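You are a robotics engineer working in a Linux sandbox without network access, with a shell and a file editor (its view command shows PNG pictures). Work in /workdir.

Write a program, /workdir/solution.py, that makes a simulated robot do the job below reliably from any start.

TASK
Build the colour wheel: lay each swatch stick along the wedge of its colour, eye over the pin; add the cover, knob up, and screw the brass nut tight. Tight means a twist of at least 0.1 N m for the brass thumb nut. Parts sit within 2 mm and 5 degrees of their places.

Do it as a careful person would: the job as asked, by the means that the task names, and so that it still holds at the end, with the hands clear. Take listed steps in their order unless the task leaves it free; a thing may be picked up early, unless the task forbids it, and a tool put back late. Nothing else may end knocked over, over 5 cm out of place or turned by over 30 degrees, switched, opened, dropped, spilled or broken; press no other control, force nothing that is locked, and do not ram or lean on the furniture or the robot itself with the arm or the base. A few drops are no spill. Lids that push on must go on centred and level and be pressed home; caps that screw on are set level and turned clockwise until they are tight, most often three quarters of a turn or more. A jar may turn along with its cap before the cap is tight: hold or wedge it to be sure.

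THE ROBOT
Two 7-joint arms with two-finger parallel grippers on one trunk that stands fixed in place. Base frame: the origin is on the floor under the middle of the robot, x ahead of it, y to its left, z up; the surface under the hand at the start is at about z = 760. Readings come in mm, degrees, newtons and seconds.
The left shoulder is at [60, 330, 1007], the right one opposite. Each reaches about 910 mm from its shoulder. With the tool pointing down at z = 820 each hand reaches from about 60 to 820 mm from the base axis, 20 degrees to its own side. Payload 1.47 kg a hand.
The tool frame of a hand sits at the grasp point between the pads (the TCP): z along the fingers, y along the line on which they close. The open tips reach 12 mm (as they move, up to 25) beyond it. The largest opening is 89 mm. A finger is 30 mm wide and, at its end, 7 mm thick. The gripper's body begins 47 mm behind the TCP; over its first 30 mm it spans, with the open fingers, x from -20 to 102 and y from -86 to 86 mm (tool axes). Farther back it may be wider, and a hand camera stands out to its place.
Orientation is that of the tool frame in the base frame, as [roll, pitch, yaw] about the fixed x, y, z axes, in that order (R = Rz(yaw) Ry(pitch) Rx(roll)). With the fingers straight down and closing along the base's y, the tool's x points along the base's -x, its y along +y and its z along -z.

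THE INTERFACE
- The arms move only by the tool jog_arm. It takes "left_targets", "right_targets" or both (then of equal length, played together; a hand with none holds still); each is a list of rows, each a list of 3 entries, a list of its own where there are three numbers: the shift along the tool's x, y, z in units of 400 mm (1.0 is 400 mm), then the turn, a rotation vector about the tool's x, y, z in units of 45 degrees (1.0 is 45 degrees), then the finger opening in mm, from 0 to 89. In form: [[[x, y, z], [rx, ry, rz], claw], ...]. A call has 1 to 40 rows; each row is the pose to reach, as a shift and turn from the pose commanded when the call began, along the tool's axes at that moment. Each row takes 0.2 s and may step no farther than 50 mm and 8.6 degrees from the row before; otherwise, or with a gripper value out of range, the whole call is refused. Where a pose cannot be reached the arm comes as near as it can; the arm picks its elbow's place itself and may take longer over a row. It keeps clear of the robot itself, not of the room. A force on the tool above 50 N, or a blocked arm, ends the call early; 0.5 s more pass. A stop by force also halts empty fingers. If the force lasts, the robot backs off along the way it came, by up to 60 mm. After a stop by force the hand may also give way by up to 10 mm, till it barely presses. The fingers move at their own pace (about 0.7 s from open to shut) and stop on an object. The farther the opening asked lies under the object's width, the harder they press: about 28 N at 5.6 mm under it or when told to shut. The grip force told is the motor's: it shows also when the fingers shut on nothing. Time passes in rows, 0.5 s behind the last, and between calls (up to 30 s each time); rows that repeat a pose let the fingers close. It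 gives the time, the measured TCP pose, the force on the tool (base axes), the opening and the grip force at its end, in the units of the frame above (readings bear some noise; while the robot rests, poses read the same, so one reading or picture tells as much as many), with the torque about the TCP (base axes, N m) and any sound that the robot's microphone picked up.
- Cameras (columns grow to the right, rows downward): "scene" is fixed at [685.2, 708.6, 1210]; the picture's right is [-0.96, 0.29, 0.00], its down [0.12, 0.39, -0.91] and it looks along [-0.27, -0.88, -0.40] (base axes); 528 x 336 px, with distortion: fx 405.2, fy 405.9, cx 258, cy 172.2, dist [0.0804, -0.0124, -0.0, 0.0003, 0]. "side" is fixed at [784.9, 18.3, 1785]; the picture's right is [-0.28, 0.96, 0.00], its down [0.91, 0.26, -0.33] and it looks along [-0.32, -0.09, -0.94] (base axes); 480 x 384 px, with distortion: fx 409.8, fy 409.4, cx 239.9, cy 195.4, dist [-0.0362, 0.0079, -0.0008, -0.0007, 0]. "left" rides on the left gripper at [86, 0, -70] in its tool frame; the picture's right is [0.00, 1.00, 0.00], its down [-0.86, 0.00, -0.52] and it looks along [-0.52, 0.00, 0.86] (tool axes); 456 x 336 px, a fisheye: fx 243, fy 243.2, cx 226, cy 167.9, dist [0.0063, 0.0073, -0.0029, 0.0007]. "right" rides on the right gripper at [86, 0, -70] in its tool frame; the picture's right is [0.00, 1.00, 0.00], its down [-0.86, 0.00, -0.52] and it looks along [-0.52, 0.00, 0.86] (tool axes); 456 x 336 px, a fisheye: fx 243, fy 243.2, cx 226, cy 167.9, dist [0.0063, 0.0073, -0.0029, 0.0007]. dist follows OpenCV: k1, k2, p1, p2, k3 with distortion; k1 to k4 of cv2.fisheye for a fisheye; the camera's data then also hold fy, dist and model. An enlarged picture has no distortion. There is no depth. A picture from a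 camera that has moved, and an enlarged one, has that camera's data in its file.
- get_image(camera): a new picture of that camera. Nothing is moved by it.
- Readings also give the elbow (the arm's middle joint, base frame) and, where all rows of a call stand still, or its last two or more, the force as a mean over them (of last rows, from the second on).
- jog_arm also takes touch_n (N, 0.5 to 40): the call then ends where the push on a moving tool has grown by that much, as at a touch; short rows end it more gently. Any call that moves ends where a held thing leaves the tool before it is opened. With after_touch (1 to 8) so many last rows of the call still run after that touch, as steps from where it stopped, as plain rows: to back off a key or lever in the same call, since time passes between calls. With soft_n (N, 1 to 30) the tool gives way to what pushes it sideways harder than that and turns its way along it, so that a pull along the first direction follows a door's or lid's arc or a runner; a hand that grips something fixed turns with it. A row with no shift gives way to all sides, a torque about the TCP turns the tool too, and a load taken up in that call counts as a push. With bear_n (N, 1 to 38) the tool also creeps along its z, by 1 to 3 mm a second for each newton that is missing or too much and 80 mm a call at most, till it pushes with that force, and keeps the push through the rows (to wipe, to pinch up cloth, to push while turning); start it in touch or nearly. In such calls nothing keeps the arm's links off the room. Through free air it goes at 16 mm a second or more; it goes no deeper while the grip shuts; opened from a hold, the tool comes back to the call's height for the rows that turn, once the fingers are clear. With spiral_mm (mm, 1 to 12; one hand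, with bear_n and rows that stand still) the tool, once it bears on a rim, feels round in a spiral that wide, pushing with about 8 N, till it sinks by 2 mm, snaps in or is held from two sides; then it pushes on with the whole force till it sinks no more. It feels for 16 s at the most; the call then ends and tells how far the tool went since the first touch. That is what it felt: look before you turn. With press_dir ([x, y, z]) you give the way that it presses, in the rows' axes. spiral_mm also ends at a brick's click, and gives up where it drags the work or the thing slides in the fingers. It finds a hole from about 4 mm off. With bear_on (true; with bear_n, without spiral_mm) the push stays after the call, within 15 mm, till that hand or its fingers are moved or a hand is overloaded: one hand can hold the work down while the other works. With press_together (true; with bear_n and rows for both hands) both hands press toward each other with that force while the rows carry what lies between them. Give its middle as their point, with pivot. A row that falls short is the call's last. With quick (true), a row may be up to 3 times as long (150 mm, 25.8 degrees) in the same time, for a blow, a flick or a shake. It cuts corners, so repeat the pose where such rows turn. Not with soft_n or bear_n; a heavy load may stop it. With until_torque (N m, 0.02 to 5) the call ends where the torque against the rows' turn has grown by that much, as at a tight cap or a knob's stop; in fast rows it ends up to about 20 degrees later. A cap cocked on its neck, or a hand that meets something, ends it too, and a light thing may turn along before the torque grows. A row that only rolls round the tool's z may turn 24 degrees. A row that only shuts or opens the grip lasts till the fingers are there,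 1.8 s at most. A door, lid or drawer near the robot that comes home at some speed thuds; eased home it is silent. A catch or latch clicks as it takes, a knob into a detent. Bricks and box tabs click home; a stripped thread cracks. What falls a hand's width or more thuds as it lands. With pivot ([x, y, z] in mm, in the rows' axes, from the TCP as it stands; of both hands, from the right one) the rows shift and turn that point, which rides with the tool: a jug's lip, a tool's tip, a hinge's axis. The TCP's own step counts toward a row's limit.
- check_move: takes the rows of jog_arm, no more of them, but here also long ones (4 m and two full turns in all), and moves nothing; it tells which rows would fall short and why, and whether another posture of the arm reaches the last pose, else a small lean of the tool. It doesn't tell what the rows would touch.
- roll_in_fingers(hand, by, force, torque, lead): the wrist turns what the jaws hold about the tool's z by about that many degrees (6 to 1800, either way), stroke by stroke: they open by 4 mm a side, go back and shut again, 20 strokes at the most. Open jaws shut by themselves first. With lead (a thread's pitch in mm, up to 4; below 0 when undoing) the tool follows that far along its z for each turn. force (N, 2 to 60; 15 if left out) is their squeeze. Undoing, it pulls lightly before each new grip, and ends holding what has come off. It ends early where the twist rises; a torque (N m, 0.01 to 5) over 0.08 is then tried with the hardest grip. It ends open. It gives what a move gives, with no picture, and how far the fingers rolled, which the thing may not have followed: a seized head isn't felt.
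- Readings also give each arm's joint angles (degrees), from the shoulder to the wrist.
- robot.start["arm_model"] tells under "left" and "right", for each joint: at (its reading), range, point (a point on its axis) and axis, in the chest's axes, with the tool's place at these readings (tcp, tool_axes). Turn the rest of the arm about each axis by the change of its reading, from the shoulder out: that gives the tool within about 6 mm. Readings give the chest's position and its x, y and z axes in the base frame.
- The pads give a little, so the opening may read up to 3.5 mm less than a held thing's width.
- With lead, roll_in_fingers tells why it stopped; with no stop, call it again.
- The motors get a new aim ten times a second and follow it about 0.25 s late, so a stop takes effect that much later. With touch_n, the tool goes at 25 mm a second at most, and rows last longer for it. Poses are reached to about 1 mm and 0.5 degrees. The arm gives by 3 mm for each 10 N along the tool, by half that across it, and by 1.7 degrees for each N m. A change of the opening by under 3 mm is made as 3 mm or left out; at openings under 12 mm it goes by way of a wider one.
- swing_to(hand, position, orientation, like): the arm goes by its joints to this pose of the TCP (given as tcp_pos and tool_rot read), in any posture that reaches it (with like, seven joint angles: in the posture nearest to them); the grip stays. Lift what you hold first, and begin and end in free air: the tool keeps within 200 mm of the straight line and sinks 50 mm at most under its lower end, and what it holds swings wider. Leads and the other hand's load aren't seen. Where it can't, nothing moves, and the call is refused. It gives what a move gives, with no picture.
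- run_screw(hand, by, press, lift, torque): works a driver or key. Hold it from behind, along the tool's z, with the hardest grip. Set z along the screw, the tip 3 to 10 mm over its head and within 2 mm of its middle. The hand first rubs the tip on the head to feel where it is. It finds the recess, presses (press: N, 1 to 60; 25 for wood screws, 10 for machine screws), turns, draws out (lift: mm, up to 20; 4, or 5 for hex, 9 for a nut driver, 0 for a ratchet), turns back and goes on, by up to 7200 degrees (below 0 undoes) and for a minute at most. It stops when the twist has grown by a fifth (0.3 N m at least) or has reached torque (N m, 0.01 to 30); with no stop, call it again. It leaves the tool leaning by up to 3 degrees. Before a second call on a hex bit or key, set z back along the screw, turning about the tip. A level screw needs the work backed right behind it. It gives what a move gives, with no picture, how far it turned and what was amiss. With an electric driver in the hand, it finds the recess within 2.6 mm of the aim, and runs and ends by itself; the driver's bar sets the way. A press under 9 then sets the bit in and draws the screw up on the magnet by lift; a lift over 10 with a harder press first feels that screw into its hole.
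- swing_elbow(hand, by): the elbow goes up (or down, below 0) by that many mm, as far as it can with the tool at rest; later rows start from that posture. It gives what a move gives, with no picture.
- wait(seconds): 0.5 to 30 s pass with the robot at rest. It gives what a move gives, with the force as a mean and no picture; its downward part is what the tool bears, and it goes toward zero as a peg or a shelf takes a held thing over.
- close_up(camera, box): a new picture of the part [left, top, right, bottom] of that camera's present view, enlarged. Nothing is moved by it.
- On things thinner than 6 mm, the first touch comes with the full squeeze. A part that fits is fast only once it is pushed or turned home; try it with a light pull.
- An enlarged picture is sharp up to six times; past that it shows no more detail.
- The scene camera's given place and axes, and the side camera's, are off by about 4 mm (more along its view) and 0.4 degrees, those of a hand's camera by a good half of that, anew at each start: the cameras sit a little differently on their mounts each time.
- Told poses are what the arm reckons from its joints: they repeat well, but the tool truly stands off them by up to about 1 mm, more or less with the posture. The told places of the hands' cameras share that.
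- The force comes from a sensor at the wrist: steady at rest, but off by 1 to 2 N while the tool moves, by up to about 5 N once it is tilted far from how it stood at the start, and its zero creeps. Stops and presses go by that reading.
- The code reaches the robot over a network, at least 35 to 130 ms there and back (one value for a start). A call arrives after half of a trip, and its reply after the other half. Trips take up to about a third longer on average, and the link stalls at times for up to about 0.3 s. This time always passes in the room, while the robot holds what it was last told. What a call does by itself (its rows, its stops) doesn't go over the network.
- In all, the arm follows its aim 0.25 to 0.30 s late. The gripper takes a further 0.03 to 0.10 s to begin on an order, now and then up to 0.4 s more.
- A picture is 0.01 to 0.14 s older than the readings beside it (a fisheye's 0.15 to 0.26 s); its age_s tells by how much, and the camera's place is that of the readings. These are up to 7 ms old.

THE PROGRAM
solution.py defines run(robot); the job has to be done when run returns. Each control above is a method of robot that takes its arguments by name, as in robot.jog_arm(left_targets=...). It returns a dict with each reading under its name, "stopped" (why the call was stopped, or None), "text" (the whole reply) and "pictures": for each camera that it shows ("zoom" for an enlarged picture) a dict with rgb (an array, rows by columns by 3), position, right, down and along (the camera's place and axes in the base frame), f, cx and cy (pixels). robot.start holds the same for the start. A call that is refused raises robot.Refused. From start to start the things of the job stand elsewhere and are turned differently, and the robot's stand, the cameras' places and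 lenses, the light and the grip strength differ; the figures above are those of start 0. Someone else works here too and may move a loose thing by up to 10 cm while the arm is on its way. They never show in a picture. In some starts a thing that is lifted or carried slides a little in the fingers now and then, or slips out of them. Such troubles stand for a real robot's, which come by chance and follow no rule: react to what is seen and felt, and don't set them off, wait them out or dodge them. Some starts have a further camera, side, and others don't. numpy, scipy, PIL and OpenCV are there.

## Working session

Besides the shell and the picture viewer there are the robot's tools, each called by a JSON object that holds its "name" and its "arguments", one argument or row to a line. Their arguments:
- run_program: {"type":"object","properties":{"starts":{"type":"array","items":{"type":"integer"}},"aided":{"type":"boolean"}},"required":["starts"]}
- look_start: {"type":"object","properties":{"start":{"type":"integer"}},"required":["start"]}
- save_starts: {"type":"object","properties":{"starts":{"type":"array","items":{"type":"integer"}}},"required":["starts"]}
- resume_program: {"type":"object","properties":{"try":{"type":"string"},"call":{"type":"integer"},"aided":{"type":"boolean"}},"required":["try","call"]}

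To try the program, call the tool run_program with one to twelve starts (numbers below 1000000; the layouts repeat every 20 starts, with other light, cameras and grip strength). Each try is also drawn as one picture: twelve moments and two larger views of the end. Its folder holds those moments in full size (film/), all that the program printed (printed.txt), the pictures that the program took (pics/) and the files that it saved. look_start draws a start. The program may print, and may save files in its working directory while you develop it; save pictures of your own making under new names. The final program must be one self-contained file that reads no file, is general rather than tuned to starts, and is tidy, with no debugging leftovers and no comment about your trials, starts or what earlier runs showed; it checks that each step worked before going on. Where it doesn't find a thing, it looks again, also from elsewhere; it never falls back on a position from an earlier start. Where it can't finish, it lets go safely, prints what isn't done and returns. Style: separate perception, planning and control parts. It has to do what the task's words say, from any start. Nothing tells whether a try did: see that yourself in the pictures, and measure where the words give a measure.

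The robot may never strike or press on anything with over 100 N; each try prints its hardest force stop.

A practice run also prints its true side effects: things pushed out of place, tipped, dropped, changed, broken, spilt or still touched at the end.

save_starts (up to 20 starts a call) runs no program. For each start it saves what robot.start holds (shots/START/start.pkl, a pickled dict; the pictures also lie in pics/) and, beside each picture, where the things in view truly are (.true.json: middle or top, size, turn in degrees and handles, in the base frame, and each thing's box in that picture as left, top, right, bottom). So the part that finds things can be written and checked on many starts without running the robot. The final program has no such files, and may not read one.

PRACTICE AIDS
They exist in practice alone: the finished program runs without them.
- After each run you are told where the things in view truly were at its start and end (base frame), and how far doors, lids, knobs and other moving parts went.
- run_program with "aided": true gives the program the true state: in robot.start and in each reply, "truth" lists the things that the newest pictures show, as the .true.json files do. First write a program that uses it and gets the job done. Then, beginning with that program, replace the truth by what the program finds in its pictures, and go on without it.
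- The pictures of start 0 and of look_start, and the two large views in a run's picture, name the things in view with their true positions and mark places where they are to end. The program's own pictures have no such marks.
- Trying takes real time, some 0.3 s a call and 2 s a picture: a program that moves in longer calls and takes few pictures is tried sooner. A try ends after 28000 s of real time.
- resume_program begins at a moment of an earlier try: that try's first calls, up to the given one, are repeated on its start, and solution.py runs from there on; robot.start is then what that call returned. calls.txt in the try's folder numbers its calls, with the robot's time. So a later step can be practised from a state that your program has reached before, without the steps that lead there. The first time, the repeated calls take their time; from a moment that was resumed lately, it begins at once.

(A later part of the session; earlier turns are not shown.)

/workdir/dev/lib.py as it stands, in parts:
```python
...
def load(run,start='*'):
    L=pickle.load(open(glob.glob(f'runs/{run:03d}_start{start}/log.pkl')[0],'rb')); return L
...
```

View /workdir/start0/pics/000_side.png

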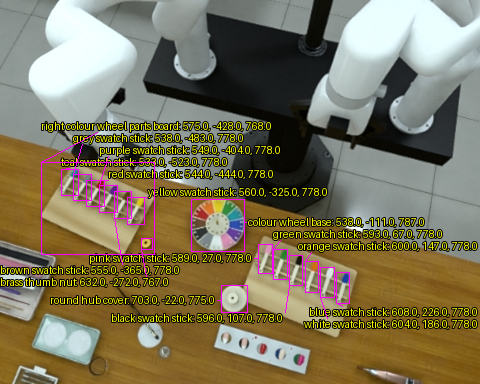

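```bash
cd /workdir; ls runs/016_start4 runs/016_start4/film | head -40; head -60 runs/016_start4/trace.txt | cut -c1-220; cat dev/sheet.py
```

```text
runs/016_start4:
calls.txt
film
film.png
log.pkl
pics
printed.txt
solution.py
trace.txt

runs/016_start4/film:
00_0s.png
01_25s.png
02_70s.png
03_91s.png
04_120s.png
05_154s.png
06_199s.png
07_268s.png
08_349s.png
09_434s.png
10_538s.png
11_699s.png
   mount [ 85.02  -0.58 -69.6 ] 0.98
   mount [ 86.58   1.34 -70.92] 0.99
#9 survey False
     v1 wheel sup 0.75 184 [ 692.29 -219.71  779.83] yaw 144.42 tilt 0.0
     v2 wheel sup 0.64 286 [ 692.94 -219.95  779.79] yaw 144.3 tilt 0.0
     v3 wheel sup 0.74 133 [ 693.86 -218.46  779.87] yaw 144.0 tilt 0.0
   sticks 12 {'pink': (747, -10, 43), 'yellow': (740, -375, 159), 'blue': (778, 187, 159), 'orange': (766, 108, 89), 'white': (772, 148, 108), 'green': (753, 29, 106), 'teal': (723, -574, 159), 'brown': (737, -415, 69), 
   truth odd {'base': ([694.0, -220.0, 787.0], 54.0, 0), 'cover': ([807.0, -40.0, 777.0], -107.0, 0), 'nut': ([828.0, -356.0, 772.0], -176.0, 29)}
#18 lay_stick brown right cost 10
     v4 stick sup 0.96 106 [ 737.28 -415.66  778.11] yaw 174.76 tilt 0.37
#20 take stick lean 15 tip [55.6 -0.  -1.7]
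     lower left 0.35 F [-0.2  0.2 -0.3]
     grip 14.8 F [-0.1  0.1 -0.2]
     v5 wheel sup 0.96 176 [ 693.91 -220.02  780.08] yaw 144.18 tilt 0.03
     v5 held sup 0.82 92 d [-0.19  0.96  0.17  0.03  0.63 -1.07]
     v6 wheel sup 0.98 131 [ 693.8  -219.89  779.72] yaw 144.25 tilt 0.1
     v6 held sup 0.85 92 d [ 0.02 -0.07 -0.15  0.01 -0.22  0.06]
   #29 jog_arm stopped in row 5 (right hand): the force on the tool changed by as much as was asked; the commanded pose now lies on the row's line, as far along as the tool got
     lower left -0.49 F [ 0.   0.1 -0.2]
     v7 wheel sup 0.98 113 [ 693.9  -219.88  779.62] yaw 144.24 tilt 0.16
     v7 seated brown True
     v8 wheel sup 0.97 153 [ 693.88 -220.02  779.89] yaw 144.25 tilt 0.17
     v8 seated brown True
#33 lay_stick grey right cost 28
     v9 stick sup 0.92 106 [ 726.23 -535.14  776.58] yaw 174.78 tilt 0.97
     v10 stick sup 0.71 106 [ 726.12 -535.65  776.78] yaw 174.65 tilt 0.8
     v11 stick sup 0.73 106 [ 726.43 -535.36  777.43] yaw 174.78 tilt 0.26
     v12 stick sup 0.92 106 [ 726.13 -535.52  777.91] yaw 174.76 tilt 0.3
#41 take stick lean 15 tip [55.6 -0.  -1.7]
     lower left 0.13 F [ 0.1  0.3 -0.4]
     grip 14.8 F [ 0.3  0.2 -0.4]
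     v13 wheel sup 0.96 176 [ 693.84 -219.56  780.08] yaw 144.21 tilt 0.11
     v13 held sup 0.81 92 d [-0.21  0.12 -0.26 -0.03  0.2  -0.33]
     v14 wheel sup 0.98 117 [ 694.13 -219.5   779.91] yaw 144.2 tilt 0.2
     v14 held sup 0.85 92 d [-0.11  0.03  0.28 -0.01  0.04  0.01]
     lower left 0.48 F [-0.2  0.1 -0.6]
     v15 wheel sup 0.98 95 [ 694.   -219.47  779.78] yaw 144.25 tilt 0.22
     v15 seated grey True
     v16 wheel sup 0.98 148 [ 693.76 -219.43  779.81] yaw 144.23 tilt 0.26
     v16 seated grey True
#54 lay_stick red right cost 29
     v17 stick sup 0.93 106 [ 730.02 -495.44  778.22] yaw 174.75 tilt 0.51
#56 take stick lean 15 tip [55.6 -0.  -1.7]
     lower left 0.29 F [ 0.   0.2 -0.4]
     grip 14.8 F [-0.1  0.3 -0.5]
     v18 wheel sup 0.95 189 [ 693.64 -219.88  779.77] yaw 144.2 tilt 0.07
     v18 held sup 0.8 92 d [-0.11  0.25 -0.03  0.02 -0.05 -0.1 ]
     v19 wheel sup 0.98 144 [ 693.72 -219.87  779.63] yaw 144.17 tilt 0.08
     v19 held sup 0.85 92 d [-0.02  0.02  0.42  0.04  0.46 -0.2 ]
     lower left 0.37 F [0.3 0.3 0.3]
     v20 wheel sup 0.98 119 [ 693.65 -220.14  779.84] yaw 144.16 tilt 0.16
     v20 seated red True
     v21 wheel sup 0.97 168 [ 693.59 -220.18  779.78] yaw 144.15 tilt 0.19
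     v21 seated red True
#69 lay_stick black right cost 70
     v22 stick sup 0.92 106 [759.88  68.74 778.4 ] yaw 171.25 tilt 0.9
#71 take stick lean 22 tip [55.6 -0.  -1.2]
     lower left -1.23 F [ 0.   0.4 -0.5]
     grip 14.8 F [-0.1  0.4 -0.8]
     v23 wheel sup 0.96 206 [ 693.87 -220.08  779.83] yaw 144.18 tilt 0.1
import sys,pickle,cv2,numpy as np,glob
def logs():
    out={}
    for f in glob.glob('runs/012_start*/log.pkl'):
        out[int(f.split('start')[1].split('/')[0])]=pickle.load(open(f,'rb'))
    return dict(sorted(out.items()))
def sheet(ims,cols,size=None,out='tmp/a.png',labels=None):
    o=[]
    for i,im in enumerate(ims):
        im=np.ascontiguousarray(np.clip(im,0,255).astype(np.uint8))
        if im.ndim==2: im=np.dstack([im]*3)
        im=im[:,:,::-1]
        s=size or 456; c=np.zeros((s,s,3),np.uint8); k=min(s/im.shape[0],s/im.shape[1])
        if k!=1: im=cv2.resize(im,None,fx=k,fy=k,interpolation=cv2.INTER_AREA if k<1 else cv2.INTER_CUBIC)
        c[:min(s,im.shape[0]),:min(s,im.shape[1])]=im[:s,:s]
        if labels: cv2.putText(c,str(labels[i]),(3,14),0,0.5,(0,255,255),1)
        o.append(c)
    while len(o)%cols: o.append(np.zeros_like(o[0]))
    cv2.imwrite(out,np.vstack([np.hstack(o[i:i+cols]) for i in range(0,len(o),cols)]))
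if __name__=='__main__':
    tag=sys.argv[1]; cols=int(sys.argv[2]); size=int(sys.argv[3])
    ims=[];lab=[]
    for s,L in logs().items():
        for i,e in enumerate(L):
            if e['tag']==tag: ims.append(e['pic']['rgb']); lab.append(f'{s}:{i}')
    sheet(ims,cols,size,labels=lab)
```

```bash
cd /workdir; grep -h -A4 'left the tool' runs/01[4-7]*/trace.txt | cut -c1-260 | head -24; echo; for d in runs/015_start4 runs/016_start4 runs/016_start5; do echo $d; grep -h 'truth odd' $d/trace.txt | cut -c1-200 | uniq; done; grep -h -i 'left the' runs/014_start1/calls.txt | head -3; sed -n 1,6p runs/014_start1/calls.txt | cut -c1-200
```

```text
   #87 jog_arm stopped in row 12 (right hand): the held thing left the tool; the commanded pose is now the measured one
   SETBACK in lay_stick the right arm was stopped: stopped in row 12 (right hand): the held thing left the tool; the commanded pose is now the measured one
#87 let_go 
#88 survey False
     v26 wheel sup 0.72 286 [ 581.58 -166.43  779.73] yaw -99.53 tilt 0.0
     v27 wheel sup 0.7 103 [ 581.55 -166.33  779.93] yaw -99.5 tilt 0.0
--
   #324 jog_arm stopped in row 4 (right hand): the held thing left the tool; the commanded pose is now the measured one
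   SETBACK in take the right arm was stopped: stopped in row 4 (right hand): the held thing left the tool; the commanded pose is now the measured one
   SETBACK in add_nut the right arm was stopped: stopped in row 4 (right hand): the held thing left the tool; the commanded pose is now the measured one
#324 let_go 
#325 survey False
     v108 wheel sup 0.65 286 [ 581.66 -166.99  779.74] yaw -109.08 tilt 0.0
     v111 wheel sup 0.64 286 [ 579.15 -166.7   779.72] yaw -109.08 tilt 0.0
--
   #116 jog_arm stopped in row 4 (right hand): the held thing left the tool; the commanded pose is now the measured one
   SETBACK in take the right arm was stopped: stopped in row 4 (right hand): the held thing left the tool; the commanded pose is now the measured one
   SETBACK in lay_stick the right arm was stopped: stopped in row 4 (right hand): the held thing left the tool; the commanded pose is now the measured one
#116 let_go 
     hand right [ 667.56 -569.29  875.03] yaw -5.3
#117 survey False
     v35 wheel sup 0.65 286 [ 692.88 -219.89  779.72] yaw -53.2 tilt 0.0

runs/015_start4
    _P('   truth odd', {n.split()[0 if 'swatch' in n else -1]: _brief(n) for n, t in _T.items() if 'board' not in n and not ('swatch' in n and t['tilt'] < 2 and t['centre'][2] in (778, 782))})
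runs/016_start4
   truth odd {'base': ([694.0, -220.0, 787.0], 54.0, 0), 'cover': ([807.0, -40.0, 777.0], -107.0, 0), 'nut': ([828.0, -356.0, 772.0], -176.0, 29)}
   truth odd {'base': ([694.0, -221.0, 787.0], -143.0, 0), 'teal': ([676.0, -570.0, 779.0], 175.0, 13), 'cover': ([807.0, -40.0, 777.0], -107.0, 0), 'nut': ([828.0, -356.0, 772.0], -176.0, 29)}
runs/016_start5
   truth odd {'base': ([656.0, -78.0, 787.0], -33.0, 0), 'cover': ([707.0, 180.0, 776.0], -35.0, 12), 'nut': ([629.0, -501.0, 767.0], 88.0, 0)}
   truth odd {'base': ([656.0, -77.0, 787.0], -42.0, 0), 'cover': ([656.0, -77.0, 793.0], -65.0, 0), 'nut': ([629.0, -502.0, 767.0], 87.0, 0)}
   truth odd {'base': ([656.0, -77.0, 787.0], -42.0, 0), 'cover': ([656.0, -77.0, 793.0], -65.0, 0), 'nut': ([629.0, -502.0, 767.0], 86.0, 0)}
   truth odd {'base': ([656.0, -77.0, 787.0], -42.0, 0), 'cover': ([656.0, -77.0, 793.0], -65.0, 0), 'nut': ([579.0, -533.0, 767.0], 87.0, 0)}
1 3.5 s swing_to
2 7.2 s swing_to
3 11.1 s jog_arm
4 12.9 s jog_arm
5 13.0 s close_up
6 17.1 s jog_arm
```

```bash
cd /workdir; python - <<'E'
import pickle
L=pickle.load(open('tmp/lay.pkl','rb'))
for s,T in L.items():
    print(s,[ (n.split()[-1],T[n]['centre'],T[n]['yaw'],T[n].get('tilt')) for n in ('colour wheel base','round hub cover','brass thumb nut') if n in T])
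print(sorted({(n,tuple(t.get('size',()))) for T in L.values() for n,t in T.items()})[:60])
E
```

```text
0 [('base', [538.0, -111.0, 787.0], 164.0, 0), ('cover', [703.0, -22.0, 775.0], -38.0, 11), ('nut', [632.0, -272.0, 767.0], 170.0, 0)]
1 [('base', [581.0, -168.0, 787.0], 170.0, 0), ('cover', [602.0, 100.0, 777.0], 9.0, 0), ('nut', [643.0, -442.0, 771.0], 86.0, 23)]
2 [('base', [625.0, -205.0, 787.0], 129.0, 0), ('cover', [655.0, 151.0, 777.0], -142.0, 14), ('nut', [638.0, -459.0, 774.0], -100.0, 0)]
3 [('base', [706.0, -100.0, 787.0], -42.0, 0), ('cover', [763.0, 261.0, 777.0], -26.0, 0), ('nut', [753.0, -496.0, 774.0], -22.0, 0)]
4 [('base', [694.0, -220.0, 787.0], 54.0, 0), ('cover', [807.0, -40.0, 777.0], -107.0, 0), ('nut', [828.0, -356.0, 772.0], -176.0, 29)]
5 [('base', [656.0, -78.0, 787.0], -33.0, 0), ('cover', [707.0, 180.0, 776.0], -35.0, 12), ('nut', [629.0, -501.0, 767.0], 88.0, 0)]
6 [('base', [669.0, -221.0, 787.0], 123.0, 0), ('cover', [738.0, -75.0, 776.0], 105.0, 12), ('nut', [696.0, -502.0, 774.0], 145.0, 0)]
7 [('base', [580.0, -66.0, 787.0], -69.0, 0), ('cover', [688.0, 129.0, 777.0], 146.0, 0), ('nut', [664.0, -211.0, 774.0], -133.0, 0)]
8 [('base', [701.0, -132.0, 787.0], 143.0, 0), ('cover', [789.0, 169.0, 775.0], 19.0, 11), ('nut', [755.0, -283.0, 771.0], -141.0, 23)]
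9 [('base', [706.0, -121.0, 787.0], 117.0, 0), ('cover', [791.0, 47.0, 775.0], -68.0, 11), ('nut', [756.0, -405.0, 771.0], -36.0, 22)]
10 [('base', [713.0, -103.0, 787.0], -47.0, 0), ('cover', [792.0, 104.0, 776.0], -106.0, 12), ('nut', [799.0, -348.0, 767.0], -58.0, 0)]
11 [('base', [537.0, -161.0, 787.0], 140.0, 0), ('cover', [631.0, 227.0, 777.0], 170.0, 0), ('nut', [502.0, -342.0, 767.0], -115.0, 0)]
12 [('base', [623.0, -147.0, 787.0], 102.0, 0), ('cover', [755.0, 88.0, 774.0], 4.0, 9), ('nut', [703.0, -488.0, 774.0], 73.0, 0)]
13 [('base', [582.0, -13.0, 787.0], -67.0, 0), ('cover', [658.0, 152.0, 776.0], 163.0, 12), ('nut', [681.0, -267.0, 774.0], -90.0, 0)]
14 [('base', [547.0, -109.0, 787.0], -93.0, 0), ('cover', [679.0, -9.0, 777.0], -66.0, 13), ('nut', [694.0, -439.0, 767.0], -112.0, 0)]
15 [('base', [532.0, -89.0, 787.0], -99.0, 0), ('cover', [590.0, 64.0, 777.0], -83.0, 0), ('nut', [612.0, -304.0, 772.0], -24.0, 32)]
16 [('base', [671.0, -105.0, 787.0], -100.0, 0), ('cover', [718.0, 66.0, 777.0], -32.0, 0), ('nut', [751.0, -266.0, 767.0], 39.0, 0)]
17 [('base', [587.0, -72.0, 787.0], 28.0, 0), ('cover', [682.0, 200.0, 777.0], -123.0, 0), ('nut', [643.0, -423.0, 774.0], 47.0, 0)]
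18 [('base', [733.0, -116.0, 787.0], 32.0, 0), ('cover', [783.0, 162.0, 777.0], -7.0, 0), ('nut', [790.0, -368.0, 772.0], -13.0, 30)]
19 [('base', [728.0, -32.0, 787.0], -149.0, 0), ('cover', [795.0, 297.0, 775.0], -136.0, 11), ('nut', [708.0, -295.0, 774.0], -131.0, 0)]
[('black swatch stick', (77.0, 15.0, 4.0)), ('blue swatch stick', (77.0, 15.0, 4.0)), ('brass thumb nut', (26.0, 26.0, 13.0)), ('brown swatch stick', (77.0, 15.0, 4.0)), ('colour wheel base', (135.0, 135.0, 53.0)), ('green swatch stick', (77.0, 15.0, 4.0)), ('grey swatch stick', (77.0, 15.0, 4.0)), ('left colour wheel parts board', (250.0, 170.0, 16.0)), ('orange swatch stick', (77.0, 15.0, 4.0)), ('pink swatch stick', (77.0, 15.0, 4.0)), ('purple swatch stick', (77.0, 15.0, 4.0)), ('red swatch stick', (77.0, 15.0, 4.0)), ('right colour wheel parts board', (250.0, 170.0, 16.0)), ('round hub cover', (64.0, 64.0, 19.0)), ('teal swatch stick', (77.0, 15.0, 4.0)), ('white swatch stick', (77.0, 15.0, 4.0)), ('yellow swatch stick', (77.0, 15.0, 4.0))]
```

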